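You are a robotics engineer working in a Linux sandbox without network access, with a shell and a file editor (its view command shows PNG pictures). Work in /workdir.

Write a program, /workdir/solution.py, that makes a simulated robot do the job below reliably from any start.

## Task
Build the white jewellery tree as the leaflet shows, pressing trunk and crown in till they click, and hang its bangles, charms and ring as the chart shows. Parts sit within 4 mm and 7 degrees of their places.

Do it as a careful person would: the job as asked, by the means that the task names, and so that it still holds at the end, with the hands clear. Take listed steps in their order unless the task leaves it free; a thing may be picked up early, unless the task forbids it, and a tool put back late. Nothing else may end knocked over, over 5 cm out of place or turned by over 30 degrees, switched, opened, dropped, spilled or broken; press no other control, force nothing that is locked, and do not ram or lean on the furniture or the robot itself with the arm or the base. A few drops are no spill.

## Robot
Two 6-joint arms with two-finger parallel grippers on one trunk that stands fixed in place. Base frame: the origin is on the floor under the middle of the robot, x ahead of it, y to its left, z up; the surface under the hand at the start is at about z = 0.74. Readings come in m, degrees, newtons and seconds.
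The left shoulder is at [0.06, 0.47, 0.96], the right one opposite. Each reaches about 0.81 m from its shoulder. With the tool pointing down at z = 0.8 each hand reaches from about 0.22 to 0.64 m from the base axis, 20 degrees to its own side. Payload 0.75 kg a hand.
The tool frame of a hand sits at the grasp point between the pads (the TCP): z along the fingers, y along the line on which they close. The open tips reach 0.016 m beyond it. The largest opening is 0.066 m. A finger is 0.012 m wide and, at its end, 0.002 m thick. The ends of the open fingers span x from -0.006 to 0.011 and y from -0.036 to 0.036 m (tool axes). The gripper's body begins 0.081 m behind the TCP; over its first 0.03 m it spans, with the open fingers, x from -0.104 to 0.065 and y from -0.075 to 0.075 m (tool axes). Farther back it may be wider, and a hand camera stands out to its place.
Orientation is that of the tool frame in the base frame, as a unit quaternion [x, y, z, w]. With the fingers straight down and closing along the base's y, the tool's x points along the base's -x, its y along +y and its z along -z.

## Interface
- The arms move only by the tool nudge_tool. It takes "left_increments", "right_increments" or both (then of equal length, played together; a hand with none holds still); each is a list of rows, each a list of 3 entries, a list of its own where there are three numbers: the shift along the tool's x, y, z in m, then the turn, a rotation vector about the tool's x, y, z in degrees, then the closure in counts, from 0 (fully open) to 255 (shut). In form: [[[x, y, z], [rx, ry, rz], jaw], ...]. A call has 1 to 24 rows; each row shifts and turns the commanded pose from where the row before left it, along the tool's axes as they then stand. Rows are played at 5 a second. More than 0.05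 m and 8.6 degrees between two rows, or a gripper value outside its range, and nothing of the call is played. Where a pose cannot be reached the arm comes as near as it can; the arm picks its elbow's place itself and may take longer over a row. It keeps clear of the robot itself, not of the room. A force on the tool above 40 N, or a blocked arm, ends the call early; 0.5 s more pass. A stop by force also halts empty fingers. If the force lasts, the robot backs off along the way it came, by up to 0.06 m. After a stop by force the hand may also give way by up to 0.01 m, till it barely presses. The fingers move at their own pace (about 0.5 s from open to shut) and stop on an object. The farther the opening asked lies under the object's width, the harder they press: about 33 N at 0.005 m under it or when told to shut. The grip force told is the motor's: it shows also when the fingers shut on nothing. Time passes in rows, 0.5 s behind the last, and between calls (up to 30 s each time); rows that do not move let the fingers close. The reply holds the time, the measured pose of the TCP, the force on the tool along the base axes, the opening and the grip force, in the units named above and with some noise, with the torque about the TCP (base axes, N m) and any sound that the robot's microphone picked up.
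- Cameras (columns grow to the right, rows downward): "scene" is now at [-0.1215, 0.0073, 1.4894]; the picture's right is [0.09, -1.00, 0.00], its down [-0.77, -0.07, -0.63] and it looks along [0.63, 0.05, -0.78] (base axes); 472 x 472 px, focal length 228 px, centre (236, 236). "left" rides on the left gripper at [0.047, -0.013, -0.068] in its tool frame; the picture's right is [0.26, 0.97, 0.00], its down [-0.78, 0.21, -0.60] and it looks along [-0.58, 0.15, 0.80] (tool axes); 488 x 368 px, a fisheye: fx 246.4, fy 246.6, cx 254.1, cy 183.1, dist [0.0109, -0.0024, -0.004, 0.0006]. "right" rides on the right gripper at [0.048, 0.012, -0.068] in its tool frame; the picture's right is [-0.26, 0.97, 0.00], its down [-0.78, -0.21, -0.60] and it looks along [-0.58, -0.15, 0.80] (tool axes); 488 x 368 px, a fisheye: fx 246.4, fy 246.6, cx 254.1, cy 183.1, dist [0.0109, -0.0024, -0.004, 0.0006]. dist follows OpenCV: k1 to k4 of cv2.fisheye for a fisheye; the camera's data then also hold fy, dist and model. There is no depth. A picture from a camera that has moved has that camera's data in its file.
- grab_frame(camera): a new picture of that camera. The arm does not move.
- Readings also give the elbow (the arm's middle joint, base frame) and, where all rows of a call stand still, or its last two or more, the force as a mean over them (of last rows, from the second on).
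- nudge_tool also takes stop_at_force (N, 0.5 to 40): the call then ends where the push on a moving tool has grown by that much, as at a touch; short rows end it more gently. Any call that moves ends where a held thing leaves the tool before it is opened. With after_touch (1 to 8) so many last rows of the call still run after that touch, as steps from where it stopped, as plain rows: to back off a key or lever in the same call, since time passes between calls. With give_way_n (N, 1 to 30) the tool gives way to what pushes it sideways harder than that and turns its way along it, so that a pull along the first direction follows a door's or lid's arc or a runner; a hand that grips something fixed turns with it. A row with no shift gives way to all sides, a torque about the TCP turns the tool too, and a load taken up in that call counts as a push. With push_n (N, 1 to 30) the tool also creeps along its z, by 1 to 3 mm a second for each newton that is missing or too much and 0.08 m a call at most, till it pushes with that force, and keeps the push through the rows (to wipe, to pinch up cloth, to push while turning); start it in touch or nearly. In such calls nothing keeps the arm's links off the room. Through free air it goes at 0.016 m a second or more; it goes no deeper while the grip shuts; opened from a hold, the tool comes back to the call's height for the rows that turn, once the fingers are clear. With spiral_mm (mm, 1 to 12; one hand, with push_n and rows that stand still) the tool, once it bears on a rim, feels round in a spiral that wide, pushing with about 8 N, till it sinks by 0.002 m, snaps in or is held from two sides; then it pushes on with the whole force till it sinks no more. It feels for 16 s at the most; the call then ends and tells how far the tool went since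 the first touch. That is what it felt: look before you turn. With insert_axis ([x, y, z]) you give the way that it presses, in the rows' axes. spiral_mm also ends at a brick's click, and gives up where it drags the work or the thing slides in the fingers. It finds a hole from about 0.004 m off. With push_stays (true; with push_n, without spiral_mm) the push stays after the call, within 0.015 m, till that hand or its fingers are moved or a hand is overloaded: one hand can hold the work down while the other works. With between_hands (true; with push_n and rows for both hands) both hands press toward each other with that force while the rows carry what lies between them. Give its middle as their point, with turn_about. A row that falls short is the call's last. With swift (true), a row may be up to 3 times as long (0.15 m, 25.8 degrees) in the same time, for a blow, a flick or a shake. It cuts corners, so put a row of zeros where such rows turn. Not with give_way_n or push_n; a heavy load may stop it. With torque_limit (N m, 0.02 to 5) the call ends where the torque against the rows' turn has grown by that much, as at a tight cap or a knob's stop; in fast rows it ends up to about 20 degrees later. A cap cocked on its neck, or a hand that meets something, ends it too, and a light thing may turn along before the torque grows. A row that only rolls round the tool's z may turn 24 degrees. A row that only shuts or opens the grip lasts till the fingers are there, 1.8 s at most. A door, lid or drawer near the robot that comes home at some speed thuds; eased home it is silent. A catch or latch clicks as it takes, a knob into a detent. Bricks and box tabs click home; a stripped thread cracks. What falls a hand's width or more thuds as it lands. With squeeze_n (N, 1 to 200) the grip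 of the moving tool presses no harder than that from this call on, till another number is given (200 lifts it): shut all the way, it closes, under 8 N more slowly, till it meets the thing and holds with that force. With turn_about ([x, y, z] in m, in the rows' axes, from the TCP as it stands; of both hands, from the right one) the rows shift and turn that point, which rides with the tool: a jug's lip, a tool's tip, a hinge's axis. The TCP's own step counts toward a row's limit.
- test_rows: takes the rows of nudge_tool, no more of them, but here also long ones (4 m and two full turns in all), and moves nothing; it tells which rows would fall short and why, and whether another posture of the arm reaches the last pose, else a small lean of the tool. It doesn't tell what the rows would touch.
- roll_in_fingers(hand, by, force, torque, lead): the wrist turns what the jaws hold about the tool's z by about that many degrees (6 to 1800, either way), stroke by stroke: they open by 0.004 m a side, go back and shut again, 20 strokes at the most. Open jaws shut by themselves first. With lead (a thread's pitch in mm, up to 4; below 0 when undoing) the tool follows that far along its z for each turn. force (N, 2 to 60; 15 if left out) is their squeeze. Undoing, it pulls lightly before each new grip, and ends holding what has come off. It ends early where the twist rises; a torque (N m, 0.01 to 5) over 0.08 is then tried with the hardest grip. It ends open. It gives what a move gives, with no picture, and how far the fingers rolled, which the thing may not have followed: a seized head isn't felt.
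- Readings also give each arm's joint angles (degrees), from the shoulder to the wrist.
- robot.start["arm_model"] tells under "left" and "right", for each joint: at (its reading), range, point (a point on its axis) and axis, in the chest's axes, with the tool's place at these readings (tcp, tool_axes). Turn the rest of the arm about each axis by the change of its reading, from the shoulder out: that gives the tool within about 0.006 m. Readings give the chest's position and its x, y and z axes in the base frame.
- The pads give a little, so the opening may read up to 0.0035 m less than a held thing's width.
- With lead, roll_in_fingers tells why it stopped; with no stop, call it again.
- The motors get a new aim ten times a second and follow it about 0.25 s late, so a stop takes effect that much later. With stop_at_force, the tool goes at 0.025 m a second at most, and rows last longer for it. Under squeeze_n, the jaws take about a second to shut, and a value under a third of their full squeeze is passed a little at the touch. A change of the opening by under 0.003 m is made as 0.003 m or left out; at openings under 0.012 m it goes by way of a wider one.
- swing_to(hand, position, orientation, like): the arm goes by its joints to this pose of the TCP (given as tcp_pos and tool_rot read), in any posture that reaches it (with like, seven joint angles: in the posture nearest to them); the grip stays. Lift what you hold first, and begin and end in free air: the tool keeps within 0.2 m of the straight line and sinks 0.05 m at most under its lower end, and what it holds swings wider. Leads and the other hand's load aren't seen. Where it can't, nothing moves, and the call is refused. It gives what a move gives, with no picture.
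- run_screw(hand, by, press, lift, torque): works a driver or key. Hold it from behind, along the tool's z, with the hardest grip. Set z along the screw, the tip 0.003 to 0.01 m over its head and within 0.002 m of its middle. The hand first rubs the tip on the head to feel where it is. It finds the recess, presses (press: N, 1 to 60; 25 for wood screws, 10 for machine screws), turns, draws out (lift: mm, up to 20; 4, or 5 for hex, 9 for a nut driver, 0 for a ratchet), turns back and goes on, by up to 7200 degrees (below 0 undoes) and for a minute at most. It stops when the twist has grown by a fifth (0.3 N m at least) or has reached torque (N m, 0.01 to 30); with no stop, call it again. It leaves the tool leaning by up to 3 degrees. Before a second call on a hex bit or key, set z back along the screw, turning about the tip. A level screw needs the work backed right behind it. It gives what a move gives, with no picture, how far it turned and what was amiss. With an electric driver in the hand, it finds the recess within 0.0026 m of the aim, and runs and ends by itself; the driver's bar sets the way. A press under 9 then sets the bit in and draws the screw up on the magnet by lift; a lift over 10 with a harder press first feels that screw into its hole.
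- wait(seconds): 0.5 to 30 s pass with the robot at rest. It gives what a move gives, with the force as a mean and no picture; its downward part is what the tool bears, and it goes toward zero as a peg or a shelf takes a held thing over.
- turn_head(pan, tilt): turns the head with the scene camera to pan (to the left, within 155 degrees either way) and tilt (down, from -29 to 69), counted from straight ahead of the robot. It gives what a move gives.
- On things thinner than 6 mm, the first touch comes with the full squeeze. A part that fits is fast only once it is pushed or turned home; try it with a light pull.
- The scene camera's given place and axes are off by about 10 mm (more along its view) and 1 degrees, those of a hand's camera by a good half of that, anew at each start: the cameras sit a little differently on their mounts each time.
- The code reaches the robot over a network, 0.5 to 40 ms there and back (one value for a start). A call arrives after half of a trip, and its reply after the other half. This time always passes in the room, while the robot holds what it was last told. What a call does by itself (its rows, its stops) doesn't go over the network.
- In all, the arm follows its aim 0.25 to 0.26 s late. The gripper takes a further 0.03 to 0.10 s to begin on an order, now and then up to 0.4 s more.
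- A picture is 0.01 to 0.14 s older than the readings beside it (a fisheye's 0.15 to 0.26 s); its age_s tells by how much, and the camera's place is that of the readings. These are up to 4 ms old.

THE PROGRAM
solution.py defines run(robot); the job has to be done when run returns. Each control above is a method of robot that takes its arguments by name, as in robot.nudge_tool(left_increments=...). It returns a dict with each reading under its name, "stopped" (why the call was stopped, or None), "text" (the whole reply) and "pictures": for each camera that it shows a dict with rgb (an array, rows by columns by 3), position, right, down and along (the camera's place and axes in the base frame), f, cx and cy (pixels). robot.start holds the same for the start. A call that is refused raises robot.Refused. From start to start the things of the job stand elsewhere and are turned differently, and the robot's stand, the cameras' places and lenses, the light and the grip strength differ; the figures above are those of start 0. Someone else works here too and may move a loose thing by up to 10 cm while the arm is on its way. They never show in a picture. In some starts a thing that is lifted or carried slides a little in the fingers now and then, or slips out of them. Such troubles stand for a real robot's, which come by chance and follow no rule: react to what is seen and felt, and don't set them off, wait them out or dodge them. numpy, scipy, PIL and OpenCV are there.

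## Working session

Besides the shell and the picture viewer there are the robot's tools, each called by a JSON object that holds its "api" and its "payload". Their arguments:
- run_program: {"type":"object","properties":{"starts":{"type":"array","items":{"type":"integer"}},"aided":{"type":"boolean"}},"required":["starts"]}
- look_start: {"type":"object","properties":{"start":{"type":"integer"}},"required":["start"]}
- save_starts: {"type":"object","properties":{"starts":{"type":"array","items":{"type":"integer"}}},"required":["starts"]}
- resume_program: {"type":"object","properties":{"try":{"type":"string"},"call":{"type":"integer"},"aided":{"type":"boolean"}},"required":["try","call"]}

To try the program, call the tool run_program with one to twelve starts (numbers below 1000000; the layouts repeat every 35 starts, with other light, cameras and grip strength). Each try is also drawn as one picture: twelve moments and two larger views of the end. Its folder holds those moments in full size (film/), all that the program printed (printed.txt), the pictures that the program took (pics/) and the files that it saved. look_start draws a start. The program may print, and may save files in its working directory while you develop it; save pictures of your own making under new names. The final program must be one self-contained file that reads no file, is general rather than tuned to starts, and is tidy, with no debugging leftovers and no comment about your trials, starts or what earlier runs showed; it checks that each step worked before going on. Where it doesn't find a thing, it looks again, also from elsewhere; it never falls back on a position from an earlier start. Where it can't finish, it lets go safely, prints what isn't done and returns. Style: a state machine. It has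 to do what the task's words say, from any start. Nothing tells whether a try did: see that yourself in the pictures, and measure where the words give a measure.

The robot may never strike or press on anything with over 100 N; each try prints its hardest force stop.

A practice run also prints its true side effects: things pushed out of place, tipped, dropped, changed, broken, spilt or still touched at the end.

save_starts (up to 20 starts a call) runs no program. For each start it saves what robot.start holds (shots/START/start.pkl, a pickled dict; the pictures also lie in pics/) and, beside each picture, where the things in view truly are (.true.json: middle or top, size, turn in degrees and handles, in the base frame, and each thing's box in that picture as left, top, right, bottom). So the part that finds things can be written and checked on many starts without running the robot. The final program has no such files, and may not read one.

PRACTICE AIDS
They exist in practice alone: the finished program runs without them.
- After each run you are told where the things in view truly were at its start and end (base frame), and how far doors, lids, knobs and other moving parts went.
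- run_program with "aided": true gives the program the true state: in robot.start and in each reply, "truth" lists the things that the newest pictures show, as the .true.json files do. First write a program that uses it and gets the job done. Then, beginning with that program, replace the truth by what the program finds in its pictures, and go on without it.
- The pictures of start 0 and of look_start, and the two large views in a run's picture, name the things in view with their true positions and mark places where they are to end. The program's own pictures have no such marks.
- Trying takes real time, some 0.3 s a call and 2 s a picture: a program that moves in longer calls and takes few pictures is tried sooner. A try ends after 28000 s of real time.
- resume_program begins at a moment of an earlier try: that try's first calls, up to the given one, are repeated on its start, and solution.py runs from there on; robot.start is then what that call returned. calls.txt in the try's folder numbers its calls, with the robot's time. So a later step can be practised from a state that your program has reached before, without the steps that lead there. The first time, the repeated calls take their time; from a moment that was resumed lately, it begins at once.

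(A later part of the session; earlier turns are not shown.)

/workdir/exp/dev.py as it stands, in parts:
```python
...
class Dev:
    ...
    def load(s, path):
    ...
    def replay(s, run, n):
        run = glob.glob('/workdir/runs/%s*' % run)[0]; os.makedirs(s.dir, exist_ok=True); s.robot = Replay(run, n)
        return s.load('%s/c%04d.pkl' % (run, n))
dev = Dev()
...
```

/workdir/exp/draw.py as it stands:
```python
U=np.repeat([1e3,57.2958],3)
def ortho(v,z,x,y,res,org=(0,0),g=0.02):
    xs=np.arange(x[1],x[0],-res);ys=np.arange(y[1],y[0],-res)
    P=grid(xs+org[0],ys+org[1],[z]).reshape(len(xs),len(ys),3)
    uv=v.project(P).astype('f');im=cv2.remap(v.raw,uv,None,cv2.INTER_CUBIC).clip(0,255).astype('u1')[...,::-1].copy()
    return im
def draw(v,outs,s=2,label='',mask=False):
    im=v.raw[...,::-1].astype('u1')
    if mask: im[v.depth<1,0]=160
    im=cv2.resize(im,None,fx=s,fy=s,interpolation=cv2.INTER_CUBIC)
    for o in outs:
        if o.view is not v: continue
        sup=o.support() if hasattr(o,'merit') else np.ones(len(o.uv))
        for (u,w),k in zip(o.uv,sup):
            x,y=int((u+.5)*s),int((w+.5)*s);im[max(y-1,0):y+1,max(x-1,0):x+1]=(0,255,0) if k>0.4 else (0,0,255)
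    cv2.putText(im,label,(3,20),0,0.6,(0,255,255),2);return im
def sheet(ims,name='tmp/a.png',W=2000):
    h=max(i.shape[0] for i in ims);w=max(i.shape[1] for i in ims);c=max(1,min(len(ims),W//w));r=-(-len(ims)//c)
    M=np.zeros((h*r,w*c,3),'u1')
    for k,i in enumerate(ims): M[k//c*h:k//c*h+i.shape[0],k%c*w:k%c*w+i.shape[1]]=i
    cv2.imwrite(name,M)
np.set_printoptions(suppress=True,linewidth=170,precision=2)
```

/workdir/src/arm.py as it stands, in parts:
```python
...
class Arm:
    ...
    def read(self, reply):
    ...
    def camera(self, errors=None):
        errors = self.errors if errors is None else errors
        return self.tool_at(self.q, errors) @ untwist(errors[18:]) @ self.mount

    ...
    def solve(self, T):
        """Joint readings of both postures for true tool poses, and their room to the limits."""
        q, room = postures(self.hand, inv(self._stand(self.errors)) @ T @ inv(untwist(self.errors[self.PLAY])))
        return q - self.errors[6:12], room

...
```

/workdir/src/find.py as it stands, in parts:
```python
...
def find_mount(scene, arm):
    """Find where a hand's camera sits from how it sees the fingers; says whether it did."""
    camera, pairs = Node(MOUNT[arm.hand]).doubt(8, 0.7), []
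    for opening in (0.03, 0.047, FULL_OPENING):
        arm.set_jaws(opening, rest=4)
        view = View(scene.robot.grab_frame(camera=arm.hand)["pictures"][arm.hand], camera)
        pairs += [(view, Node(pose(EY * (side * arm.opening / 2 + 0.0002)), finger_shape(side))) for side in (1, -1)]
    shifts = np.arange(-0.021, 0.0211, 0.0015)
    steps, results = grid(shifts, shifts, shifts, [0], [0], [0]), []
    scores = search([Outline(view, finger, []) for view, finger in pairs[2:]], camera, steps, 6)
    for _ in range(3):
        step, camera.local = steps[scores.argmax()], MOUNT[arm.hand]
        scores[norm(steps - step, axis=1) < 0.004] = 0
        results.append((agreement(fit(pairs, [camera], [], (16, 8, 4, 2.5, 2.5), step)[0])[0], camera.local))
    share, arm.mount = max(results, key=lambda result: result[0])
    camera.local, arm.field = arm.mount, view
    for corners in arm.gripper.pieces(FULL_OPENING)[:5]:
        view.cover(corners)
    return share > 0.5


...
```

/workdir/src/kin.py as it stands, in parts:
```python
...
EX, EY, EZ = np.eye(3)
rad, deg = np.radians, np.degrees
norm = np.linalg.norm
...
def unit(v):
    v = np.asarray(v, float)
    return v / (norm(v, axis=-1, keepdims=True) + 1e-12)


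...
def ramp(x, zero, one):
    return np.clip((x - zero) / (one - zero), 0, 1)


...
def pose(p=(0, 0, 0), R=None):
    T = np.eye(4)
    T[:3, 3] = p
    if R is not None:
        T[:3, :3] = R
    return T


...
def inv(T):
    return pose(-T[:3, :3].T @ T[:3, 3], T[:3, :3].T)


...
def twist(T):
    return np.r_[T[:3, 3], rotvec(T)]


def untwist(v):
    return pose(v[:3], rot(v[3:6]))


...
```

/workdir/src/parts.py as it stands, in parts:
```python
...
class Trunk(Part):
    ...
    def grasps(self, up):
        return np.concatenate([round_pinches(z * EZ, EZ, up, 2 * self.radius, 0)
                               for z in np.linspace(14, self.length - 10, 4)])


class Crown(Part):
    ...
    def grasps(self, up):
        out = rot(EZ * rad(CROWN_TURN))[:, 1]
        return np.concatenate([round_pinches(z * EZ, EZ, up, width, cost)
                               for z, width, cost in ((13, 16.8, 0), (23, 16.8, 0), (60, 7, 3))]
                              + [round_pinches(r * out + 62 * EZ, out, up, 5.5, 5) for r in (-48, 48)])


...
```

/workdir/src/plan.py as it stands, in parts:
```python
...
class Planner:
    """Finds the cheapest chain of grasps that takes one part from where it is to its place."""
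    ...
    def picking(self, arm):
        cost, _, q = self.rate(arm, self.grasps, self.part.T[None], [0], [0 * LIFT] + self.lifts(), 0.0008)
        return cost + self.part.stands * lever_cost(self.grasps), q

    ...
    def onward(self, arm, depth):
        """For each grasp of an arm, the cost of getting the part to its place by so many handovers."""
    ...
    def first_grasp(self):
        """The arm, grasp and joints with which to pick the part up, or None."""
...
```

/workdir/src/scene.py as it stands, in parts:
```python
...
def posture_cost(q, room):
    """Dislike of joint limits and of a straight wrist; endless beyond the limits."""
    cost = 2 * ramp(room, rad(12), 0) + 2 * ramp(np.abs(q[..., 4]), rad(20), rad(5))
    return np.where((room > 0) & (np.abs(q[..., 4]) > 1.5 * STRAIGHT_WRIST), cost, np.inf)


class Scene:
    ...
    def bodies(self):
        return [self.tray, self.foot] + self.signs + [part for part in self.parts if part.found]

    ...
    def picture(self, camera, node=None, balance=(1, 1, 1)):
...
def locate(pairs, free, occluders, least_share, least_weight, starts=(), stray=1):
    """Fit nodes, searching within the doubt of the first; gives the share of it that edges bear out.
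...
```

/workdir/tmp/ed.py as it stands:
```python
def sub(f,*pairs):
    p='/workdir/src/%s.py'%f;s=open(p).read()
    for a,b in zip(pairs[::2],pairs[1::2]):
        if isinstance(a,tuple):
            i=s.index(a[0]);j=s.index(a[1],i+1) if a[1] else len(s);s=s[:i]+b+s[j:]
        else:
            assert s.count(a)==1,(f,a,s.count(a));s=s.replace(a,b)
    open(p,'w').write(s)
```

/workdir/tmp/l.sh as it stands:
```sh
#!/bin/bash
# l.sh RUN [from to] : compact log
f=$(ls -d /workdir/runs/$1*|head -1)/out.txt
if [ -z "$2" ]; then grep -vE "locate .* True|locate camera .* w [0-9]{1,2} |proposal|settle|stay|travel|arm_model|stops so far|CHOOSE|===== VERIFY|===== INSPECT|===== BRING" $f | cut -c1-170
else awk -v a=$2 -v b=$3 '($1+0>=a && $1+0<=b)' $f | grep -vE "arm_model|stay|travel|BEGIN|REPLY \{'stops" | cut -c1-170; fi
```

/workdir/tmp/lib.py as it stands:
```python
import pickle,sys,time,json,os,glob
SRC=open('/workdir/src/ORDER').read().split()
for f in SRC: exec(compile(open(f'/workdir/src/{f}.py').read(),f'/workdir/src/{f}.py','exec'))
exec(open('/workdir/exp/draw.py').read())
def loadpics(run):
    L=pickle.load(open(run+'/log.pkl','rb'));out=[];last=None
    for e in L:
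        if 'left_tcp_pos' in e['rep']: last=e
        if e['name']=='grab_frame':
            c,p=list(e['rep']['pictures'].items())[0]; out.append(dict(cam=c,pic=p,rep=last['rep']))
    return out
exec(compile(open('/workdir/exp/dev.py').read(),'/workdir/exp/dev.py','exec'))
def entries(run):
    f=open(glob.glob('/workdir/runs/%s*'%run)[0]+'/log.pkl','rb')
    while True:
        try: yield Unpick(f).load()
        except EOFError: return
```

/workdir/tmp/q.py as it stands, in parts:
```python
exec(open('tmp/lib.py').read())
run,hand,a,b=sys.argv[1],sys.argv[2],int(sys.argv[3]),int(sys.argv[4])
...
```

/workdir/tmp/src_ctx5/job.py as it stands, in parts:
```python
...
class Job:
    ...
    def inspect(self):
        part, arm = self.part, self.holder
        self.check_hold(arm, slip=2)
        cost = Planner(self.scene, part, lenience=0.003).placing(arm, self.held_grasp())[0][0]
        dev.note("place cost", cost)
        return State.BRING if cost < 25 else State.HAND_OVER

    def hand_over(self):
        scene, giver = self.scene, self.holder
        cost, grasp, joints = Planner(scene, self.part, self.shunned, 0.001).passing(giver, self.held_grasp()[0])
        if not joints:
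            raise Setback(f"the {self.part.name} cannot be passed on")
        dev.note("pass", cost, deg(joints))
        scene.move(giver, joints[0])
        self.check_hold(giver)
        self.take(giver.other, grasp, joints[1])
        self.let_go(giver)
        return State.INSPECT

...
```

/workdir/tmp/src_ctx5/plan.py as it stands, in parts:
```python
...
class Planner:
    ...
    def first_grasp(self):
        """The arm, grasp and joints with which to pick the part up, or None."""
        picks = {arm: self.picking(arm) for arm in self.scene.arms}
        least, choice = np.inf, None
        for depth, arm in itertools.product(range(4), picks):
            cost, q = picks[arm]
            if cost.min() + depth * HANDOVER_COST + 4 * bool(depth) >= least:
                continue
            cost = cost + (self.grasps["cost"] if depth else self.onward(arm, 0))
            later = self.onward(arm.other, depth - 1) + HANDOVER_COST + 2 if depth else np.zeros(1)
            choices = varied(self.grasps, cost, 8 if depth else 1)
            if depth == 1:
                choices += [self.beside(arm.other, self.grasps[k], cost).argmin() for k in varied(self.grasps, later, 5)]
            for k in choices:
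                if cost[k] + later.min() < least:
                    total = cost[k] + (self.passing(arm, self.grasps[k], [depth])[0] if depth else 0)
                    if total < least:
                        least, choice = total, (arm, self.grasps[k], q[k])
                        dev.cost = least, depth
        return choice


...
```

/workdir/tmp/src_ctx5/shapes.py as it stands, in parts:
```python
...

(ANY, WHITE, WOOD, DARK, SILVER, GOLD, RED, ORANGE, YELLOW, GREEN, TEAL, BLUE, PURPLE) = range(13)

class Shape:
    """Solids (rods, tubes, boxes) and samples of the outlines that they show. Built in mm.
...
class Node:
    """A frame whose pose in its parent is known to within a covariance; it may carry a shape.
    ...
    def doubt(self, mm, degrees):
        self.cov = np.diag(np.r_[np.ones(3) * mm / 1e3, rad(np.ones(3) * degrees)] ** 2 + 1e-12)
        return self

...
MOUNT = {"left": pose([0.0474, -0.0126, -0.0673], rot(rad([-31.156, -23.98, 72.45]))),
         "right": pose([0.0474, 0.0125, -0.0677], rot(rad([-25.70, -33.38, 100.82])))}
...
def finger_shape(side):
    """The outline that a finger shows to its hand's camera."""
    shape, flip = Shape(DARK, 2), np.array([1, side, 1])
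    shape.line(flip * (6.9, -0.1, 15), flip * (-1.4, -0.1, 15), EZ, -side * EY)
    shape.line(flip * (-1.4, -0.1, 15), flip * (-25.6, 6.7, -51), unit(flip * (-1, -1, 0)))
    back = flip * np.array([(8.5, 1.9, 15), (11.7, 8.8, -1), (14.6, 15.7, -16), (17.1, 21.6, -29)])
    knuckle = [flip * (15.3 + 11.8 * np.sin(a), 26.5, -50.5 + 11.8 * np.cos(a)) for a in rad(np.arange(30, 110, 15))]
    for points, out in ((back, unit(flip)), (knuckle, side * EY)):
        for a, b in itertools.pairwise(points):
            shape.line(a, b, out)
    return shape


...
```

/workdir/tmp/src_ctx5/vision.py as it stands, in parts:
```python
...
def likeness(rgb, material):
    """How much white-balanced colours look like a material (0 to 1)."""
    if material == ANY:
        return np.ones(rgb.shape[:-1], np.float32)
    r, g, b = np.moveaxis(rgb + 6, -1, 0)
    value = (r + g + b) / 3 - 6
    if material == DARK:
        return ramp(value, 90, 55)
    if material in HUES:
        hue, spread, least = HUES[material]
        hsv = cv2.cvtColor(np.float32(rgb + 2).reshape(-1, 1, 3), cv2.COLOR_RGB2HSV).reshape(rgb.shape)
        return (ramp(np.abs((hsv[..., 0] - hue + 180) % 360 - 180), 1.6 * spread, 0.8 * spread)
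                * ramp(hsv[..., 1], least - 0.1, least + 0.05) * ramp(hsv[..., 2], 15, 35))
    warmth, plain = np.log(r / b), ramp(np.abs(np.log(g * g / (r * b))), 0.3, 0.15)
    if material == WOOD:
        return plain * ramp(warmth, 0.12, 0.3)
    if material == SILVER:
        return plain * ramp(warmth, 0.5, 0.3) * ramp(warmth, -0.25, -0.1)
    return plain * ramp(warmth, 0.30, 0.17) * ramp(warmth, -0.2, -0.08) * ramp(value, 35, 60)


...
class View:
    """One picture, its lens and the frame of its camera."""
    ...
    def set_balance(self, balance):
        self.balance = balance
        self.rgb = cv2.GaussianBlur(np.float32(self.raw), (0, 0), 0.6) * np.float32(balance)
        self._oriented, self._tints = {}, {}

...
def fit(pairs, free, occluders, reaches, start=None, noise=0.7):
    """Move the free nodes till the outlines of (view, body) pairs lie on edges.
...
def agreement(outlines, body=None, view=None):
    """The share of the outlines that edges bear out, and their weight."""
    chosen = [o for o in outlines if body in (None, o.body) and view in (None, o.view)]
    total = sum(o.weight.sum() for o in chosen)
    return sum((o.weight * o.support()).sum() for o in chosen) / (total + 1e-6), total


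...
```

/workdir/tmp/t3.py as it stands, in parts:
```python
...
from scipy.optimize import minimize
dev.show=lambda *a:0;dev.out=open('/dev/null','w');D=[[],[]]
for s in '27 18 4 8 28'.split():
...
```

View /workdir/tmp/a.png

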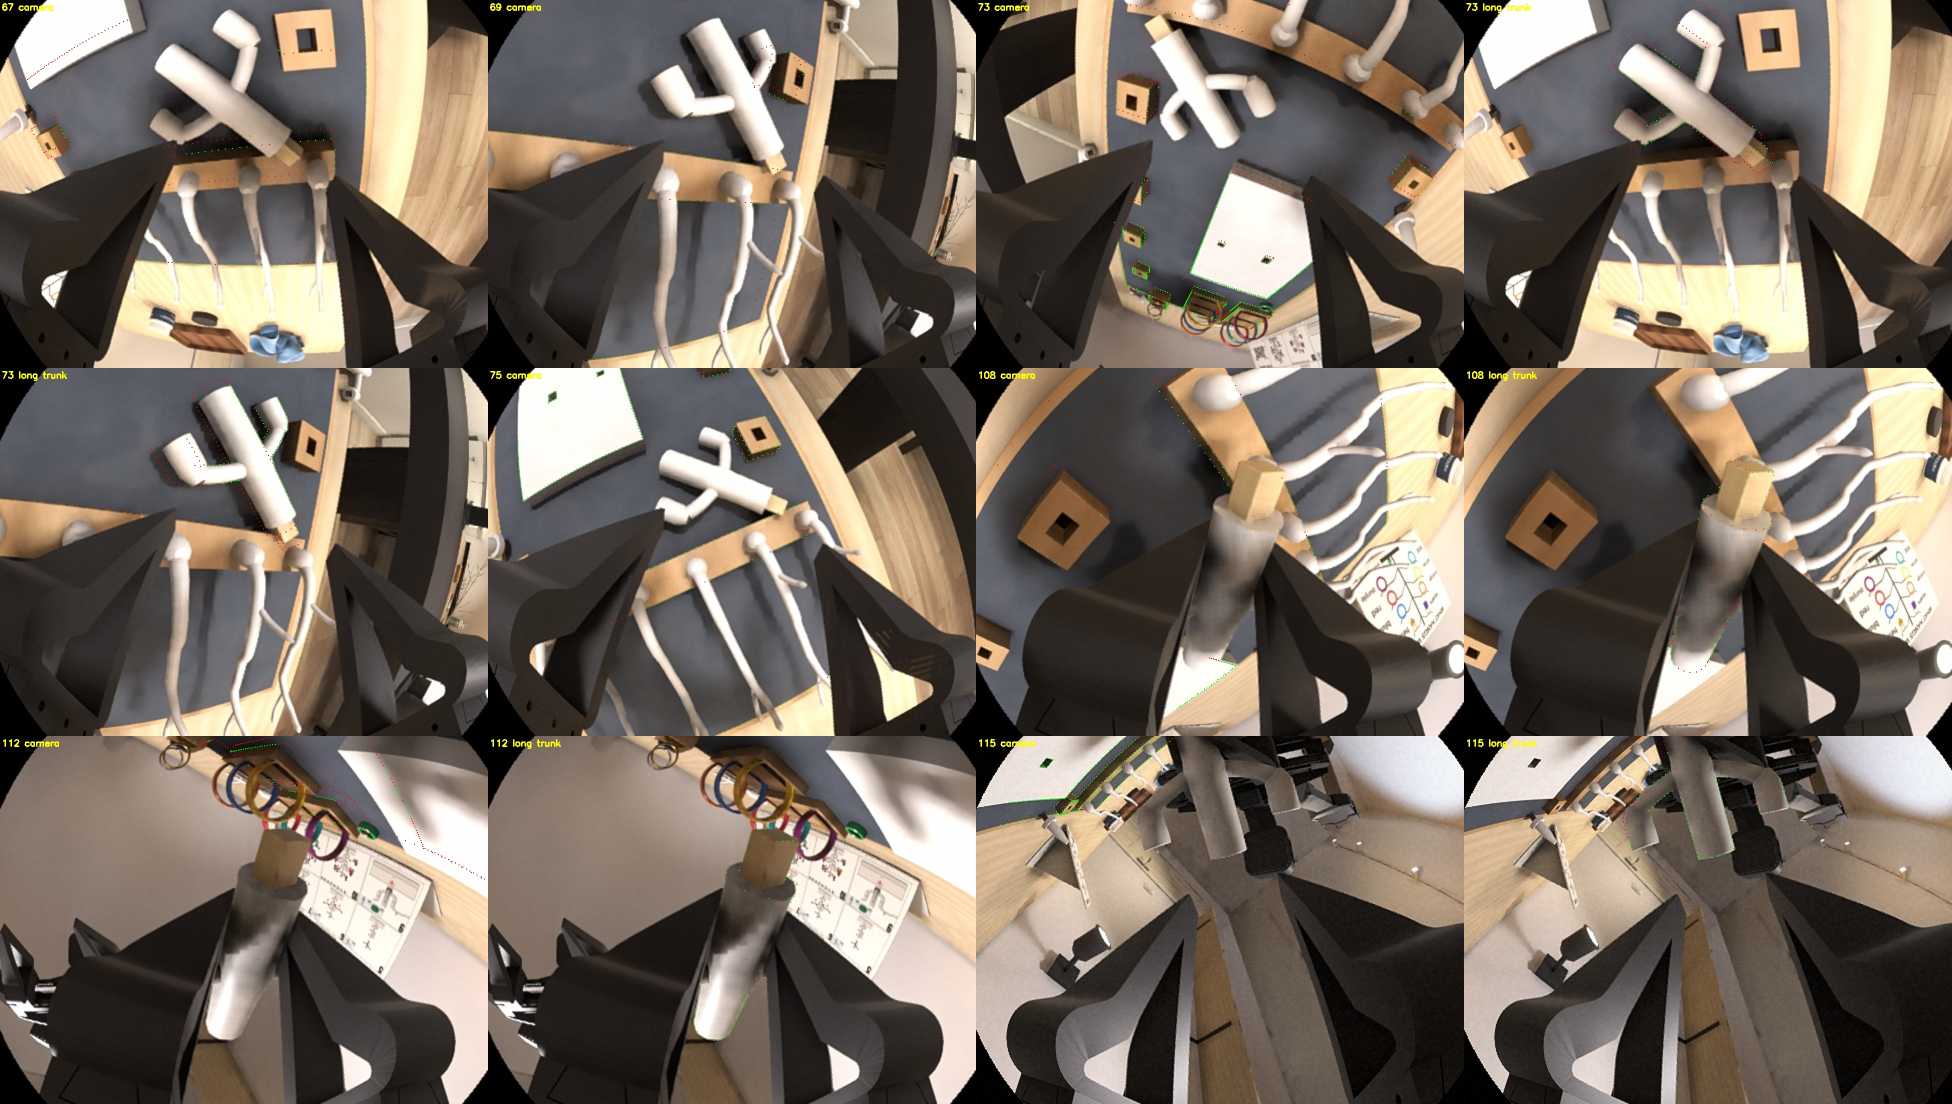

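```bash
cd /workdir && sed -i 's/dev.note("pass", cost, deg(joints))/dev.note("pass", "%.1f" % cost, *deg(joints).round())/; s/dev.cost = least, depth/dev.cost = round(float(least), 1), depth/; s/dev.note("place cost", cost)/dev.note("place cost %.1f" % cost)/' src/job.py src/plan.py; sed -i 's/ || \$1+0==0//' tmp/l.sh; grep mount runs/020_start28/out.txt; cat > tmp/k1.py <<'E'
exec(open('tmp/lib.py').read())
dev.show=lambda *a:0;dev.out=open('/dev/null','w')
run=sys.argv[1];cs=sorted(int(c[-8:-4]) for c in glob.glob('runs/%s/c*.pkl'%run))
job=dev.replay(run,cs[2]);sc=job.scene;out=[];last={}
for e in entries(run):
    if e['n']<=cs[1] or isinstance(e['rep'],str): continue
    if e['n']>int(sys.argv[2]): break
    if e['name']!='grab_frame':
        for a in sc.arms: a.read(e['rep'])
        continue
    if e['args']['camera']=='scene': continue
    a=sc.arms[e['args']['camera']=='right']
    if norm(a.q-last.get(a,0))<0.15: continue
    last[a]=a.q;sc.robot=types.SimpleNamespace(grab_frame=lambda camera:e['rep'])
    v=sc.picture(a.hand,Node(a.camera()).doubt(5,1.5),a.balance)
    s=locate([(v,sc.tray),(v,sc.foot)],[v.node],sc.bodies(),.4,40,stray=2)
    if s: out.append((e['n'],a.hand,a.q,v.node.T,v.node.cov,s))
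pickle.dump((out,[(a.errors,a.mount) for a in sc.arms]),open('tmp/k_%s.pkl'%run,'wb'));print(len(out))
E
cat > tmp/k2.py <<'E'
exec(open('tmp/lib.py').read())
from scipy.optimize import least_squares
run=sys.argv[1];out,EM=pickle.load(open('tmp/k_%s.pkl'%run,'rb'))
sc=dev.replay(run,0).scene
for a,(e0,m) in zip(sc.arms,EM):
    D=[o for o in out if o[1]==a.hand];a.mount=m;idx=np.r_[0:12,18:24]
    def full(x): e=np.zeros(24);e[idx]=x;return e
    def res(x,o): a.q=o[2];return twist(inv(a.camera(full(x)))@o[3])
    W=[np.linalg.inv(np.linalg.cholesky(o[4]+np.diag((np.r_[.4,.4,.4,.12,.12,.12]/U)**2))) for o in D]
    f=lambda x:np.concatenate([w@res(x,o) for w,o in zip(W,D)]+[x/(a.SPREAD[idx]*np.r_[np.ones(12),5*np.ones(6)])])
    r=least_squares(f,e0[idx],loss='soft_l1',x_scale=1e-2);print(a.hand,len(D),'ekf',e0[:6]*U,deg(e0[6:12]),e0[18:]*U);print('   fit',r.x[:6]*U,deg(r.x[6:12]),r.x[12:]*U,'rms',r.fun.std())
    if a.hand in sys.argv[2:]:
      for w,o in zip(W,D): print(o[0],deg(o[2]).round(),'%.2f'%o[5],res(r.x,o)*U,'%.1f'%norm(w@res(r.x,o)))
E
time python3 tmp/k1.py 020_start28 900; python3 tmp/k2.py 020_start28 left
```

```text
  12   17.6 mount [ -5.57 -11.85  15.72  -0.13   2.72  -0.92]
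  19   25.5 mount [-2.11 -3.9  -0.35 -0.13 -0.4   0.15]
82
left 47 ekf [-36.37   8.8   19.46  -0.04   0.51   0.31] [-0.38  0.82 -1.66  2.64 -0.76 -3.43] [ 0.92  1.29 -2.27  1.23 -0.3   0.01]
   fit [-31.48   2.97   0.11  -0.27   0.24   0.2 ] [-0.62  0.   -0.31  2.5  -0.98 -3.21] [  8.56  -0.63 -18.91   1.3   -0.45   0.34] rms 1.7814874710263198
21 [17. 23. 85. 42. 85. 60.] 0.83 [ 0.25  0.62 -0.19  0.05 -0.08  0.  ] 1.6
23 [ 11.  40.  65.  42.  63. 106.] 0.83 [ 0.19  0.13  0.05  0.06 -0.09 -0.07] 0.9
27 [ 45.  39.  67. 155. -46.   2.] 0.85 [-0.06 -0.51  0.1  -0.09 -0.03 -0.08] 1.4
29 [ 73.  27.  85. 145. -85.  86.] 0.84 [-0.77  1.55  0.72  0.28  0.04 -0.06] 1.9
31 [ 53.  55.  39. 142. -62. -22.] 0.87 [-0.87 -0.05  0.33 -0.09  0.15 -0.08] 2.0
35 [  20.   33.   65.   -7.   61. -101.] 0.66 [ 0.31 -4.27 12.05 -0.91  0.04 -0.05] 22.7
37 [ 50. -19. 129.  -7.  59.  37.] 0.76 [ 0.79 -0.05  0.15  0.07 -0.04  0.09] 1.5
39 [ 32.  55.  40.  22.  46. 132.] 0.85 [ 0.49  0.22  0.01  0.06 -0.2  -0.06] 1.8
67 [ 47.  35.  81.  -9.  62. 116.] 0.77 [-0.07  0.04 -0.11 -0.03 -0.02  0.  ] 0.5
69 [ 24.  53.  61.  36.  86. 110.] 0.81 [-1.92  0.22 -1.6   0.04  0.38  0.04] 3.9
73 [ 35.  53.  44.  10.  89. -53.] 0.77 [ 0.49  0.16  0.42 -0.02 -0.06 -0.07] 1.5
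75 [21. 45. 69. 39. 84. 65.] 0.85 [-0.41  0.7  -0.4   0.13  0.06  0.01] 1.7
77 [ 51.  35.  62. -12.  83. 133.] 0.83 [-0.72  0.15 -0.78 -0.01  0.17  0.01] 1.8
79 [ 65.  33.  78. -26.  64. 157.] 0.77 [-0.17  0.8  -0.85  0.11  0.11  0.03] 2.3
82 [  22.   40.   61.   16.   80. -155.] 0.80 [-0.04  0.18 -0.08  0.08 -0.02 -0.08] 1.0
85 [ 34.  34.  84.  43.  60. 106.] 0.78 [-0.82 -0.05 -0.1  -0.01  0.2  -0.05] 1.3
87 [ 54.  38.  76. -21.  69. 129.] 0.77 [ 0.52  0.53  0.36  0.12 -0.12  0.04] 2.1
90 [  37.   38.   73.   14.   66. -136.] 0.77 [ 0.44 -0.5  -0.51 -0.09 -0.08 -0.13] 1.9
93 [ 46.  43.  63. -10.  75.  32.] 0.81 [-0.21  0.81 -0.23  0.2   0.02 -0.1 ] 2.3
95 [ 57.  50.  65. -32.  80.  20.] 0.74 [-0.44 -0.17 -0.16  0.1   0.1  -0.01] 1.6
112 [ 50.  54.  68. -55. -23.  64.] 0.80 [-0.12 -0.34 -0.01 -0.07  0.06  0.12] 1.2
121 [  45.   30.   87. -150.  -43.  128.] 0.74 [-0.54  0.46  0.15  0.1   0.1  -0.05] 1.4
140 [  64.   51.   76. -100.   47.   36.] 0.71 [-0.72 -0.42 -0.4  -0.04  0.17  0.17] 2.5
174 [ 72.  43.  69. -26.  57. -21.] 0.74 [-1.43  0.42  1.32  0.15  0.24  0.08] 4.1
177 [ 68.  34.  86. -14.  43. 129.] 0.73 [ 1.14  0.2   0.07  0.07 -0.07  0.01] 2.4
196 [  24.   53.   56. -105.  -64.  -15.] 0.66 [-1.45  1.06  0.36  0.18  0.18  0.2 ] 3.5
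298 [ 24.  49.  75. -84. -62. -50.] 0.60 [-2.48 -1.12 -0.3  -0.13  0.22  0.24] 4.7
386 [ 28.  54.  65. -84. -58. -23.] 0.49 [-0.14 -0.25  0.28 -0.01 -0.02  0.1 ] 0.9
474 [ 22.  46.  72. -94. -60. -17.] 0.71 [ 0.51 -0.18 -0.1  -0.02 -0.03  0.08] 1.2
566 [ 31.  46.  92. -79. -71. -73.] 0.80 [-0.84 -0.38  0.59 -0.01 -0.05  0.08] 1.9
577 [ 38.  49.  85. -74. -64. -70.] 0.75 [-1.33 -1.11  0.59 -0.08  0.16 -0.09] 3.6
591 [ 53.  36. 109.  -2. -44. 111.] 0.41 [ 0.3  -1.39 -0.03 -0.19  0.02  0.09] 3.2
601 [ 47.  32. 113. -66. -50. -89.] 0.75 [ 0.53  0.74  1.87  0.13 -0.55  0.36] 2.4
618 [ 38.  40.  89. -53. -37. -53.] 0.62 [ 0.13  0.02 -0.2  -0.01  0.05 -0.05] 0.6
709 [ 35.  45.  84. -63. -44. -80.] 0.71 [ 0.13 -0.68  0.42 -0.1   0.01  0.02] 1.7
763 [  30.   53.   71.  -66.  -66. -101.] 0.77 [ 0.06 -0.48  0.79 -0.06  0.02 -0.  ] 1.7
818 [ -6. -21.  95.  -0.  80.   0.] 0.79 [-1.93 11.94  9.85  1.33 -0.23  0.46] 3.6
860 [15. 31. 91. 27. 82. 89.] 0.73 [ 1.16  0.58  1.04  0.1  -0.34 -0.08] 1.5
862 [ 37.  48.  54.  -5. 110.  75.] 0.92 [ 1.53  1.72 -0.79  0.29 -0.28 -0.03] 2.1
864 [ 36.   4. 125.  -3.  38.  78.] 0.80 [ 0.54  0.98  0.35  0.19 -0.13  0.04] 2.1
873 [ 19.  28.  92.  24.  80. 116.] 0.80 [ 1.52 -0.17  1.39 -0.03 -0.44 -0.07] 1.7
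875 [ 42.  30.  83.  -8.  86. 142.] 0.96 [-0.97  1.29 -0.03  0.27  0.15  0.14] 1.0
878 [ 49.  13. 109. -25.  54.  -6.] 0.73 [ 0.05 -0.51  0.02 -0.02  0.01 -0.01] 1.1
883 [ 52.  51.  60. -18.  94. -29.] 0.79 [ 0.38  0.21 -0.71  0.14 -0.18  0.04] 2.0
885 [ 52.  51.  67. -19.  88. -28.] 0.72 [ 0.89 -0.06 -1.92 -0.17 -0.23 -0.03] 4.6
898 [ 35.  44.  61.  -3. 104.  65.] 0.93 [ 1.76  1.41 -0.41  0.3  -0.33 -0.13] 1.9
900 [12. 37. 87. 30. 87. 49.] 0.78 [ 0.8   0.58  0.83  0.15 -0.21  0.04] 1.3
right 35 ekf [-33.34   1.     0.52  -0.08   0.23   0.08] [ 0.21 -0.15  0.08 -0.79 -2.27 -3.12] [-0.13  0.45  0.2  -0.05 -0.09 -0.02]
   fit [-34.01   0.84   0.26  -0.07   0.2    0.07] [ 0.2  -0.13  0.01 -0.76 -2.27 -2.87] [ 0.09  0.04  0.6  -0.1  -0.12 -0.32] rms 2.0419768526253543
real	0m18.686s
user	0m24.874s
sys	0m0.927s
```

```bash
cd /workdir && cat > tmp/m1.py <<'E'
exec(open('tmp/lib.py').read())
def data(run):
    out={};rep=None
    for e in entries(run):
        if e['n']>22: break
        if e['name']!='grab_frame': rep=e['rep']
        elif e['args']['camera']!='scene':
            h=e['args']['camera'];out.setdefault(h,[]).append((e['rep']['pictures'][h],rep[h+'_opening']))
    return {h:v[:3] for h,v in out.items()}
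def mk(h,D):
    camera,pairs=Node(MOUNT[h]).doubt(8,0.7),[]
    for pic,op in D:
        view=View(pic,camera);pairs+=[(view,Node(pose(EY*(side*op/2+0.0002)),finger_shape(side))) for side in (1,-1)]
    return camera,pairs
if __name__=='__main__':
  D=data('020_start28')['left'];ims=[];print([d[1] for d in D])
  for st in ([-5.57,-11.85,15.72,-.13,2.72,-.92],None):
    cam,pairs=mk('left',D);cam.doubt(8,2)
    st=np.array(st)/U if st else twist(inv(MOUNT['left'])@untwist(np.array([8.56,-.63,-18.91,1.3,-.45,.34])/U)@MOUNT['left']@untwist(np.array([-5.57,-11.85,15.72,-.13,2.72,-.92])/U))
    o=fit(pairs,[cam],[],(16,8,4,2.5,2.5),st)[0];print(st*U,twist(inv(MOUNT['left'])@cam.local)*U,agreement(o))
    ims+=[cv2.resize(draw(v,o,2),None,fx=.68,fy=.68,interpolation=cv2.INTER_AREA) for v,_ in pairs[::2]]
  sheet(ims)
E
python3 tmp/m1.py; grep -h " mount" runs/01[89]*/out.txt | cut -c18-80 | paste - - 
```

```text
[0.0299, 0.0471, 0.066]
[ -5.57 -11.85  15.72  -0.13   2.72  -0.92] [ -5.52 -11.88  15.59  -0.16   2.66  -0.9 ] (np.float64(0.5373084646990302), np.float64(326.6139675189064))
[-2.56 -7.41 -4.58 -0.21  1.42 -1.47] [-0.22 -7.11 -4.83 -0.18  0.15  0.68] (np.float64(0.511578303170207), np.float64(388.14552848975023))
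 True [-6.29  2.76  3.26  0.03 -0.32 -0.17]	 True [ 1.47  5.46 -6.63  0.5  -0.03 -0.45]
 True [ -2.25   2.84 -11.58   0.55   0.46   0.33]	 True [ 5.19 -7.56 -5.63 -0.13 -0.35 -0.01]
 False [ 2.63 -2.08 -0.85  0.84  0.26  0.61]	 True [ 2.75  0.46 -8.53  0.34 -0.96 -0.53]
 True [ 3.7  -3.05  4.7   0.54  0.53  0.21]	 True [ 6.85  6.57 -9.44  0.27 -0.71  0.1 ]
 True [ -1.67 -10.9   12.16  -0.03   2.77  -1.33]	 True [ 0.34 -0.95  9.95  0.19 -0.34 -0.05]
 True [ 1.49  1.81 -4.53 -0.38  0.54  0.33]	 True [-1.32  1.64 -0.85 -0.31 -0.07  0.16]
 True [-0.2  -7.11 -4.83 -0.18  0.14  0.68]	 True [-2.12 -3.89 -0.36 -0.13 -0.39  0.15]
 True [ 4.18  2.17  2.29  0.72  0.73 -0.32]	 True [  6.46  -1.5  -14.49   0.29  -0.28   0.29]
 True [-5.79 -6.3   2.04 -0.42  0.1  -0.34]	 True [ 1.66 -1.35  5.63  0.04 -0.33  0.38]
 True [ -3.83   2.58 -13.13   0.01   0.28   0.32]	 True [ 5.01  0.76  5.93  0.21 -0.76 -0.52]
```

View /workdir/tmp/a.png

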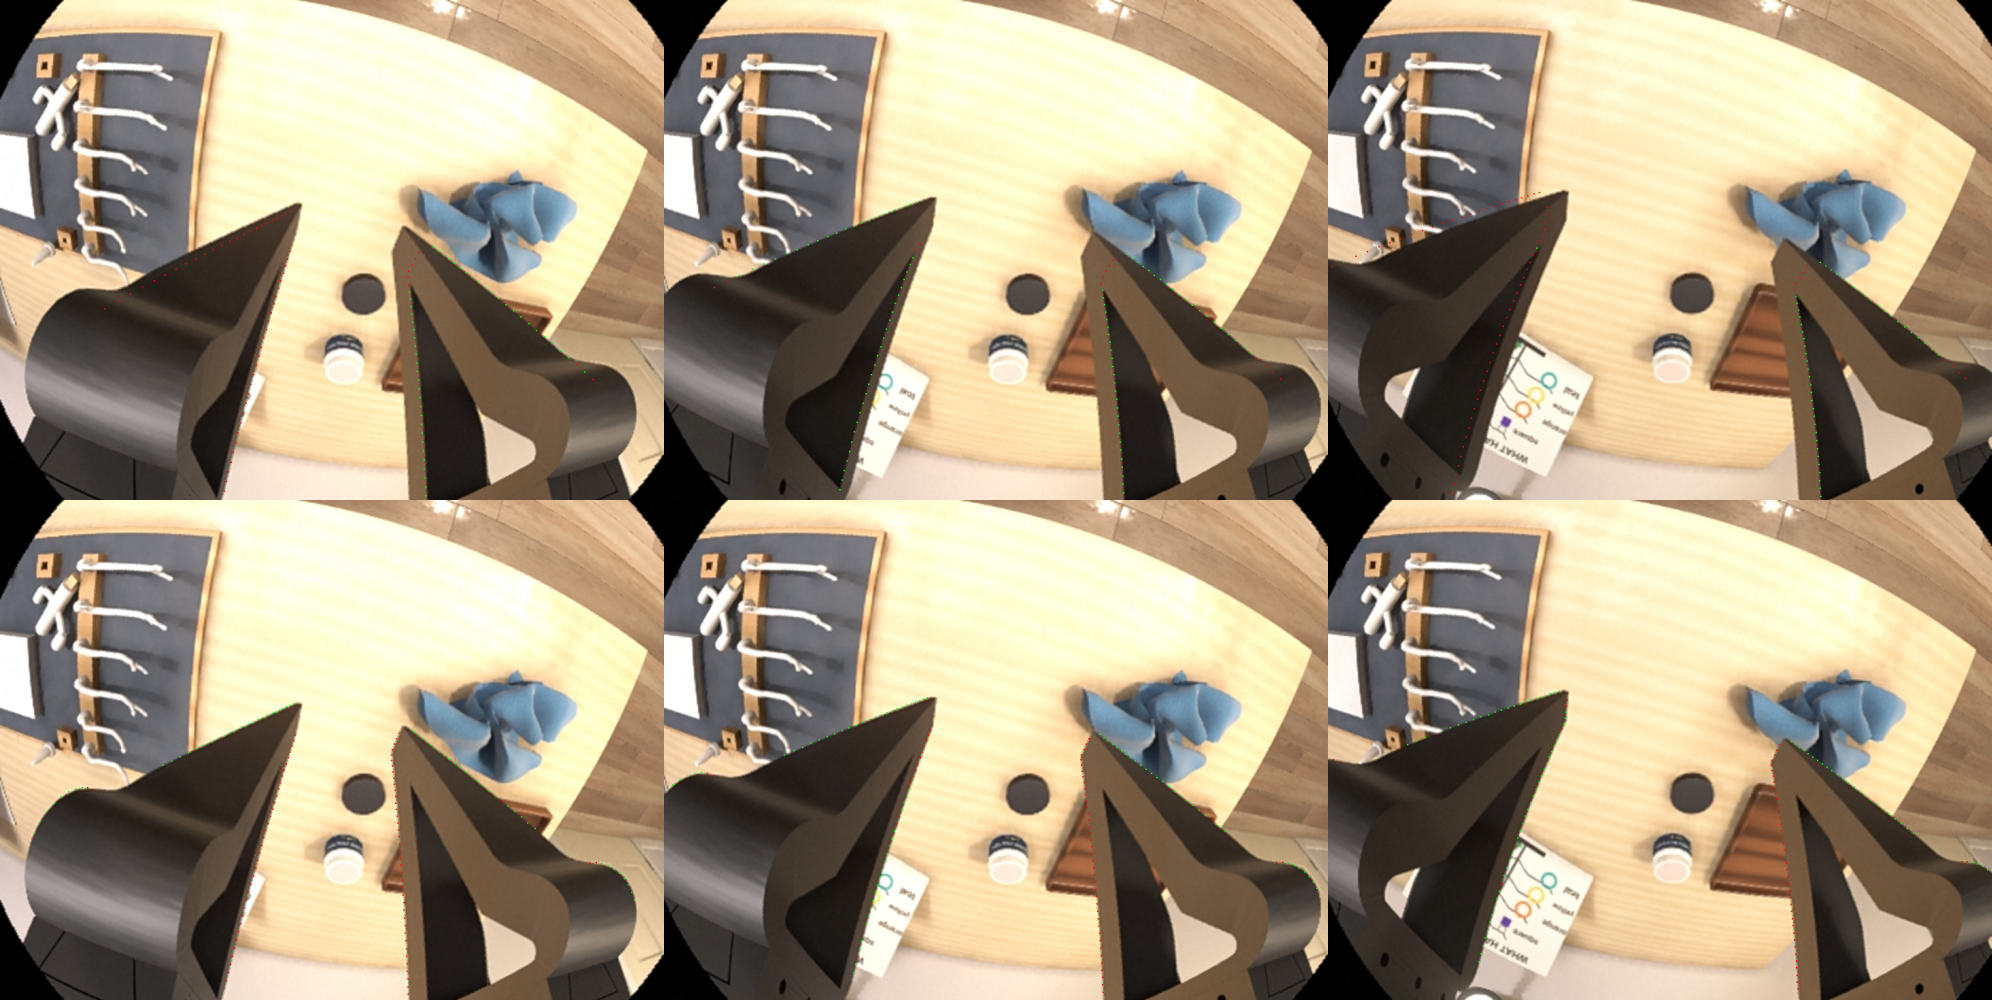

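```bash
cd /workdir && cat > tmp/e.py <<'E'
exec(open('tmp/ed.py').read())
sub('shapes','WOOD, DARK, SILVER','WOOD, LIGHT, SILVER',
'''    """The outline that a finger shows to its hand's camera."""
    shape, flip = Shape(DARK, 2)''','''    """The outline of the light background around a finger, as its hand's camera sees it."""
    shape, flip = Shape(LIGHT, 2)''','15), EZ, -side * EY)','15), -EZ, -side * EY)','unit(flip * (-1, -1, 0))','unit(flip * (1, 1, 0))',
'((back, unit(flip)), (knuckle, side * EY))','((back, -unit(flip)), (knuckle, -side * EY))')
sub('vision','''    if material == DARK:
        return ramp(value, 90, 55)''','''    if material == LIGHT:
        return ramp(value, 85, 120)''')
sub('find','''[arm.hand], camera)
''','''[arm.hand], camera)
        view.set_balance(200 / np.percentile(view.raw.mean(2), 80))
''','''    for _ in range(3):
        step, camera.local''','''    for _ in range(6):
        step, camera.local''','return share > 0.5','dev.share = share, sorted(r[0] for r in results)\n    return share > 0.6')
E
python3 tmp/e.py; cat > tmp/m2.py <<'E'
__name__='x';exec(open('tmp/m1.py').read())
for run in sorted(glob.glob('runs/01[4589]*')+glob.glob('runs/020*')):
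    run=run[5:];sc=dev.replay(run,0).scene;s=run
    for a in sc.arms:
        D=iter(data(run)[a.hand])
        def sj(*_,**k): a.pic,a.opening=next(D)
        a.set_jaws=sj;sc.robot=types.SimpleNamespace(grab_frame=lambda camera:dict(pictures={a.hand:a.pic}))
        find_mount(sc,a);s+=' %s %.2f %.2f'%((twist(inv(MOUNT[a.hand])@a.mount)*U).round(1),dev.share[0],max([0]+[x for x in dev.share[1] if x<dev.share[0]-.02]))
    print(s)
E
python3 tmp/m2.py
```

```text
014_start13 [-6.3  2.7  3.3  0.  -0.3 -0.2] 0.67 0.24 [ 1.5  5.5 -6.6  0.5 -0.  -0.5] 0.81 0.00
014_start16 [ -2.2   2.8 -11.6   0.6   0.4   0.3] 0.73 0.00 [ 5.2 -7.6 -5.6 -0.1 -0.4 -0. ] 0.87 0.00
014_start6 [ 0.1  2.1 -2.2  0.1  0.2  0.1] 0.70 0.00 [ 0.4 -6.  14.9 -0.2 -0.   0.7] 0.85 0.00Traceback (most recent call last):
  File "/workdir/tmp/m2.py", line 3, in <module>
    run=run[5:];sc=dev.replay(run,0).scene;s=run
                   ~~~~~~~~~~^^^^^^^
  File "/workdir/exp/dev.py", line 108, in replay
    return s.load('%s/c%04d.pkl' % (run, n))
           ~~~~~~^^^^^^^^^^^^^^^^^^^^^^^^^^^
  File "/workdir/exp/dev.py", line 88, in load
    job, state, s.truth = Unpick(open(path, 'rb')).load(); random.bit_generator.state = state
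                                 ~~~~^^^^^^^^^^^^
FileNotFoundError: [Errno 2] No such file or directory: '/workdir/runs/015_start13/c0000.pkl'
```

```bash
cd /workdir && sed -i 's/01\[4589\]/019/' tmp/m2.py && python3 tmp/m2.py;  grep -E "SETBACK|plan |grip |rose|VERIFY [a-z ]* (True|False)|FOUND" runs/020_start28/out.txt | sed 's/np.float64//' | cut -c1-110 | awk '$1>1380' | uniq -f2
```

```text
019_start17 [ 2.6 -2.1 -0.8  0.8  0.3  0.6] 0.71 0.00 [ 2.7  0.5 -8.5  0.4 -0.9 -0.5] 0.82 0.00
019_start18 [ 3.7 -3.   4.7  0.5  0.5  0.2] 0.70 0.00 [ 6.8  6.6 -9.4  0.3 -0.7  0.1] 0.82 0.00
019_start24 [ 4.1 -6.3 -6.2 -0.   0.4  0.2] 0.76 0.00 [ 0.3 -1.   9.9  0.2 -0.3 -0.1] 0.83 0.00
019_start27 [ 1.5  1.8 -4.5 -0.4  0.5  0.3] 0.71 0.00 [-1.3  1.6 -0.8 -0.3 -0.1  0.2] 0.83 0.00
019_start28 [-0.1 -7.1 -4.9 -0.2  0.1  0.7] 0.76 0.00 [-2.1 -3.8 -0.4 -0.1 -0.4  0.2] 0.82 0.00
019_start4 [ 4.2  2.1  2.3  0.7  0.7 -0.3] 0.69 0.00 [  6.4  -1.5 -14.4   0.3  -0.3   0.3] 0.80 0.00
019_start7 [-5.7 -6.3  2.  -0.4  0.1 -0.3] 0.70 0.00 [ 1.7 -1.3  5.6  0.1 -0.3  0.4] 0.80 0.00
019_start8 [ -3.8   2.5 -13.1  -0.    0.3   0.3] 0.68 0.00 [ 5.   0.8  5.9  0.2 -0.8 -0.5] 0.85 0.00
020_start24 [ 4.1 -6.3 -6.2 -0.   0.4  0.2] 0.76 0.00 [ 0.4 -1.   9.9  0.2 -0.3 -0.1] 0.82 0.00
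020_start28 [-0.2 -7.1 -4.9 -0.2  0.1  0.7] 0.76 0.00 [-2.1 -3.8 -0.4 -0.1 -0.4  0.2] 0.82 0.00
1383 1650.3 plan left ((10.258936822374233), 0)
1391 1661.7 grip left 0.0078 0.0076 29.9 [-0.08 18.99 28.32]
1393 1664.5 rose [-0.63  0.2  37.4 ] [12.6, -3.2, -1.4]
1492 1736.6 VERIFY short left bough True True [ 0.01 -0.27  0.1 ] [-0.45  0.32  0.09 -2.27 -1.42  0.07]
1501 1757.3 SETBACK PICK no hand can take the spur
1508 1774.0 plan left ((5.730922311504511), 0)
1514 1782.4 grip left 0.0112 0.0125 30.1 [-0.68 -2.05 30.25]
1516 1785.2 rose [-0.43 -0.28 36.38] [-6.6, 2.0, 0.7]
1565 1839.3 VERIFY spur True True [-0.68 -0.52  0.1 ] [ 0.7  -0.13  0.09 -2.18  0.69 -0.  ]
1573 1855.7 SETBACK PICK no hand can take the green ring
```

```bash
cd /workdir && sed -i 's/return share > 0.6/return share > 0.5/' src/find.py; cat > tmp/p1.py <<'E'
exec(open('tmp/lib.py').read())
for n in (1501,1573):
  job=dev.replay('020_start28',n);sc=job.scene;p=job.part;print(p.name,twist(inv(sc.tray.T)@p.T)*U)
  for a in sc.arms: a.errors[:]=0;a.errors[0]=-.033
  for tree in (1,0):
    for b in sc.parts[:10]: b.found=tree
    P=Planner(sc,p)
    for a in sc.arms:
        c=P.picking(a)[0];o=P.onward(a,0);reach=np.isfinite(posture_cost(*a.solve(p.T@P.grasps['T']))).any(1)
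        print(tree,a.hand,len(c),'reach',reach.sum(),'pick',np.isfinite(c).sum(),c.min(),'place',np.isfinite(o).sum(),o.min(),(c+o).min())
    print(P.first_grasp() is not None and dev.cost)
E
python3 tmp/p1.py; python3 - <<'E'
import json,glob,numpy as np
for s in range(35):
    T={}
    for f in glob.glob('/workdir/shots/%d/**/*.true.json'%s,recursive=True):
        d=json.load(open(f));d=d if isinstance(d,list) else d.get('things',d)
        for t in d: T[t['name']]=t
    y=np.array(T['yellow resin bangle']['centre']);o=y+[-.028,.215,0];o[2]=.74
    print(s,o[:2].round(3),*[((np.array(T[n]['centre'])-o)*1e3).round().astype(int) if n in T else None for n in ('ring spur','green resin ring')],end=' | ' if s%2==0 else '\n')
E
```

```text
spur [ 147.3   122.83   27.24    0.13    0.46 -147.56]
1 left 3204 reach 151 pick 16 1.9613939716939535 place 168 0.8540536356964317 inf
1 right 3204 reach 0 pick 0 inf place 504 0.5463798823638921 inf
False
0 left 3204 reach 151 pick 78 1.2754779640820484 place 592 0.5579073529158892 2.8059072421686606
0 right 3204 reach 0 pick 0 inf place 852 0.5377187599254185 inf
(2.8, 0)
green ring [ 128.1  -172.9    16.61    0.59   -0.3   -45.02]
1 left 3408 reach 0 pick 0 inf place 984 1.57111647496209 inf
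1 right 3408 reach 460 pick 0 inf place 1344 1.3223079893176863 inf
False
0 left 3408 reach 0 pick 0 inf place 1632 1.57111647496209 inf
0 right 3408 reach 460 pick 4 3.412795164577634 place 2208 1.3007617322896705 6.007230483496128
(6.0, 0)
0 [0.405 0.05 ] [-49 -64  41] [  48 -168   16] | 1 [0.455 0.   ] [225  61  30] [-157 -303   16]
2 [0.505 0.   ] [144 -73  41] [   5 -130   16] | 3 [0.505 0.05 ] [201  59  30] [-129 -396    5]
4 [0.505 0.05 ] [151 -56  41] [  28 -164   16] | 5 [0.505 0.05 ] [128  95  41] [ 104 -179   16]
6 [0.455 0.05 ] [-50 164  41] [ -84 -417    5] | 7 [0.505 0.   ] [-55 -70  41] [-183  -76    5]
8 [0.555 0.05 ] [ 85 150  41] [-189 -205    5] | 9 [0.455 0.   ] [159  95  30] [-120 -457    5]
10 [0.455 0.   ] [ 130 -107   41] [  42 -155   16] | 11 [0.505 0.   ] [-60  99  41] [ 209 -296    5]
12 [ 0.405 -0.1  ] [135  99  41] None | 13 [ 0.505 -0.05 ] None [127 -99  16]
14 [0.455 0.   ] [155  50  41] [  58 -165   16] | 15 [ 0.555 -0.05 ] [-190  145   30] [-189 -282    5]
16 [0.455 0.   ] [ -2 151  41] [-187 -110    5] | 17 [0.455 0.   ] [175 301  30] [   3 -399    5]
18 [0.505 0.05 ] [-192  165   30] [-101  -54   16] | 19 [ 0.505 -0.05 ] [169 271  30] [-192 -306    5]
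20 [0.455 0.   ] [167 101  30] [-185 -103    5] | 21 [ 0.505 -0.05 ] [ 27 162  41] None
22 [0.505 0.05 ] [ 187 -131   30] [-158 -320   16] | 23 [0.455 0.   ] [136 -79  41] [ -83 -429    5]
24 [ 0.505 -0.1  ] [ 23 153  41] [-62 -78  16] | 25 [0.505 0.05 ] [ 23 176  41] [-151 -346   16]
26 [0.505 0.05 ] [  48 -169   41] [-155 -265   16] | 27 [0.455 0.05 ] [192  47  30] None
28 [ 0.505 -0.05 ] [149 122  41] [ 128 -173   16] | 29 [0.455 0.   ] [185  96  30] [-117 -440    5]
30 [ 0.505 -0.05 ] [166 -49  30] [ 134 -425    5] | 31 [0.455 0.   ] [-158  260   41] [-186 -100    5]
32 [0.455 0.   ] [211 -81  30] [-131 -406    5] | 33 [0.505 0.05 ] [155 146  41] [ -57 -443    5]
34 [ 0.455 -0.1  ] [150  57  41] [-190  -81    5] | 
```

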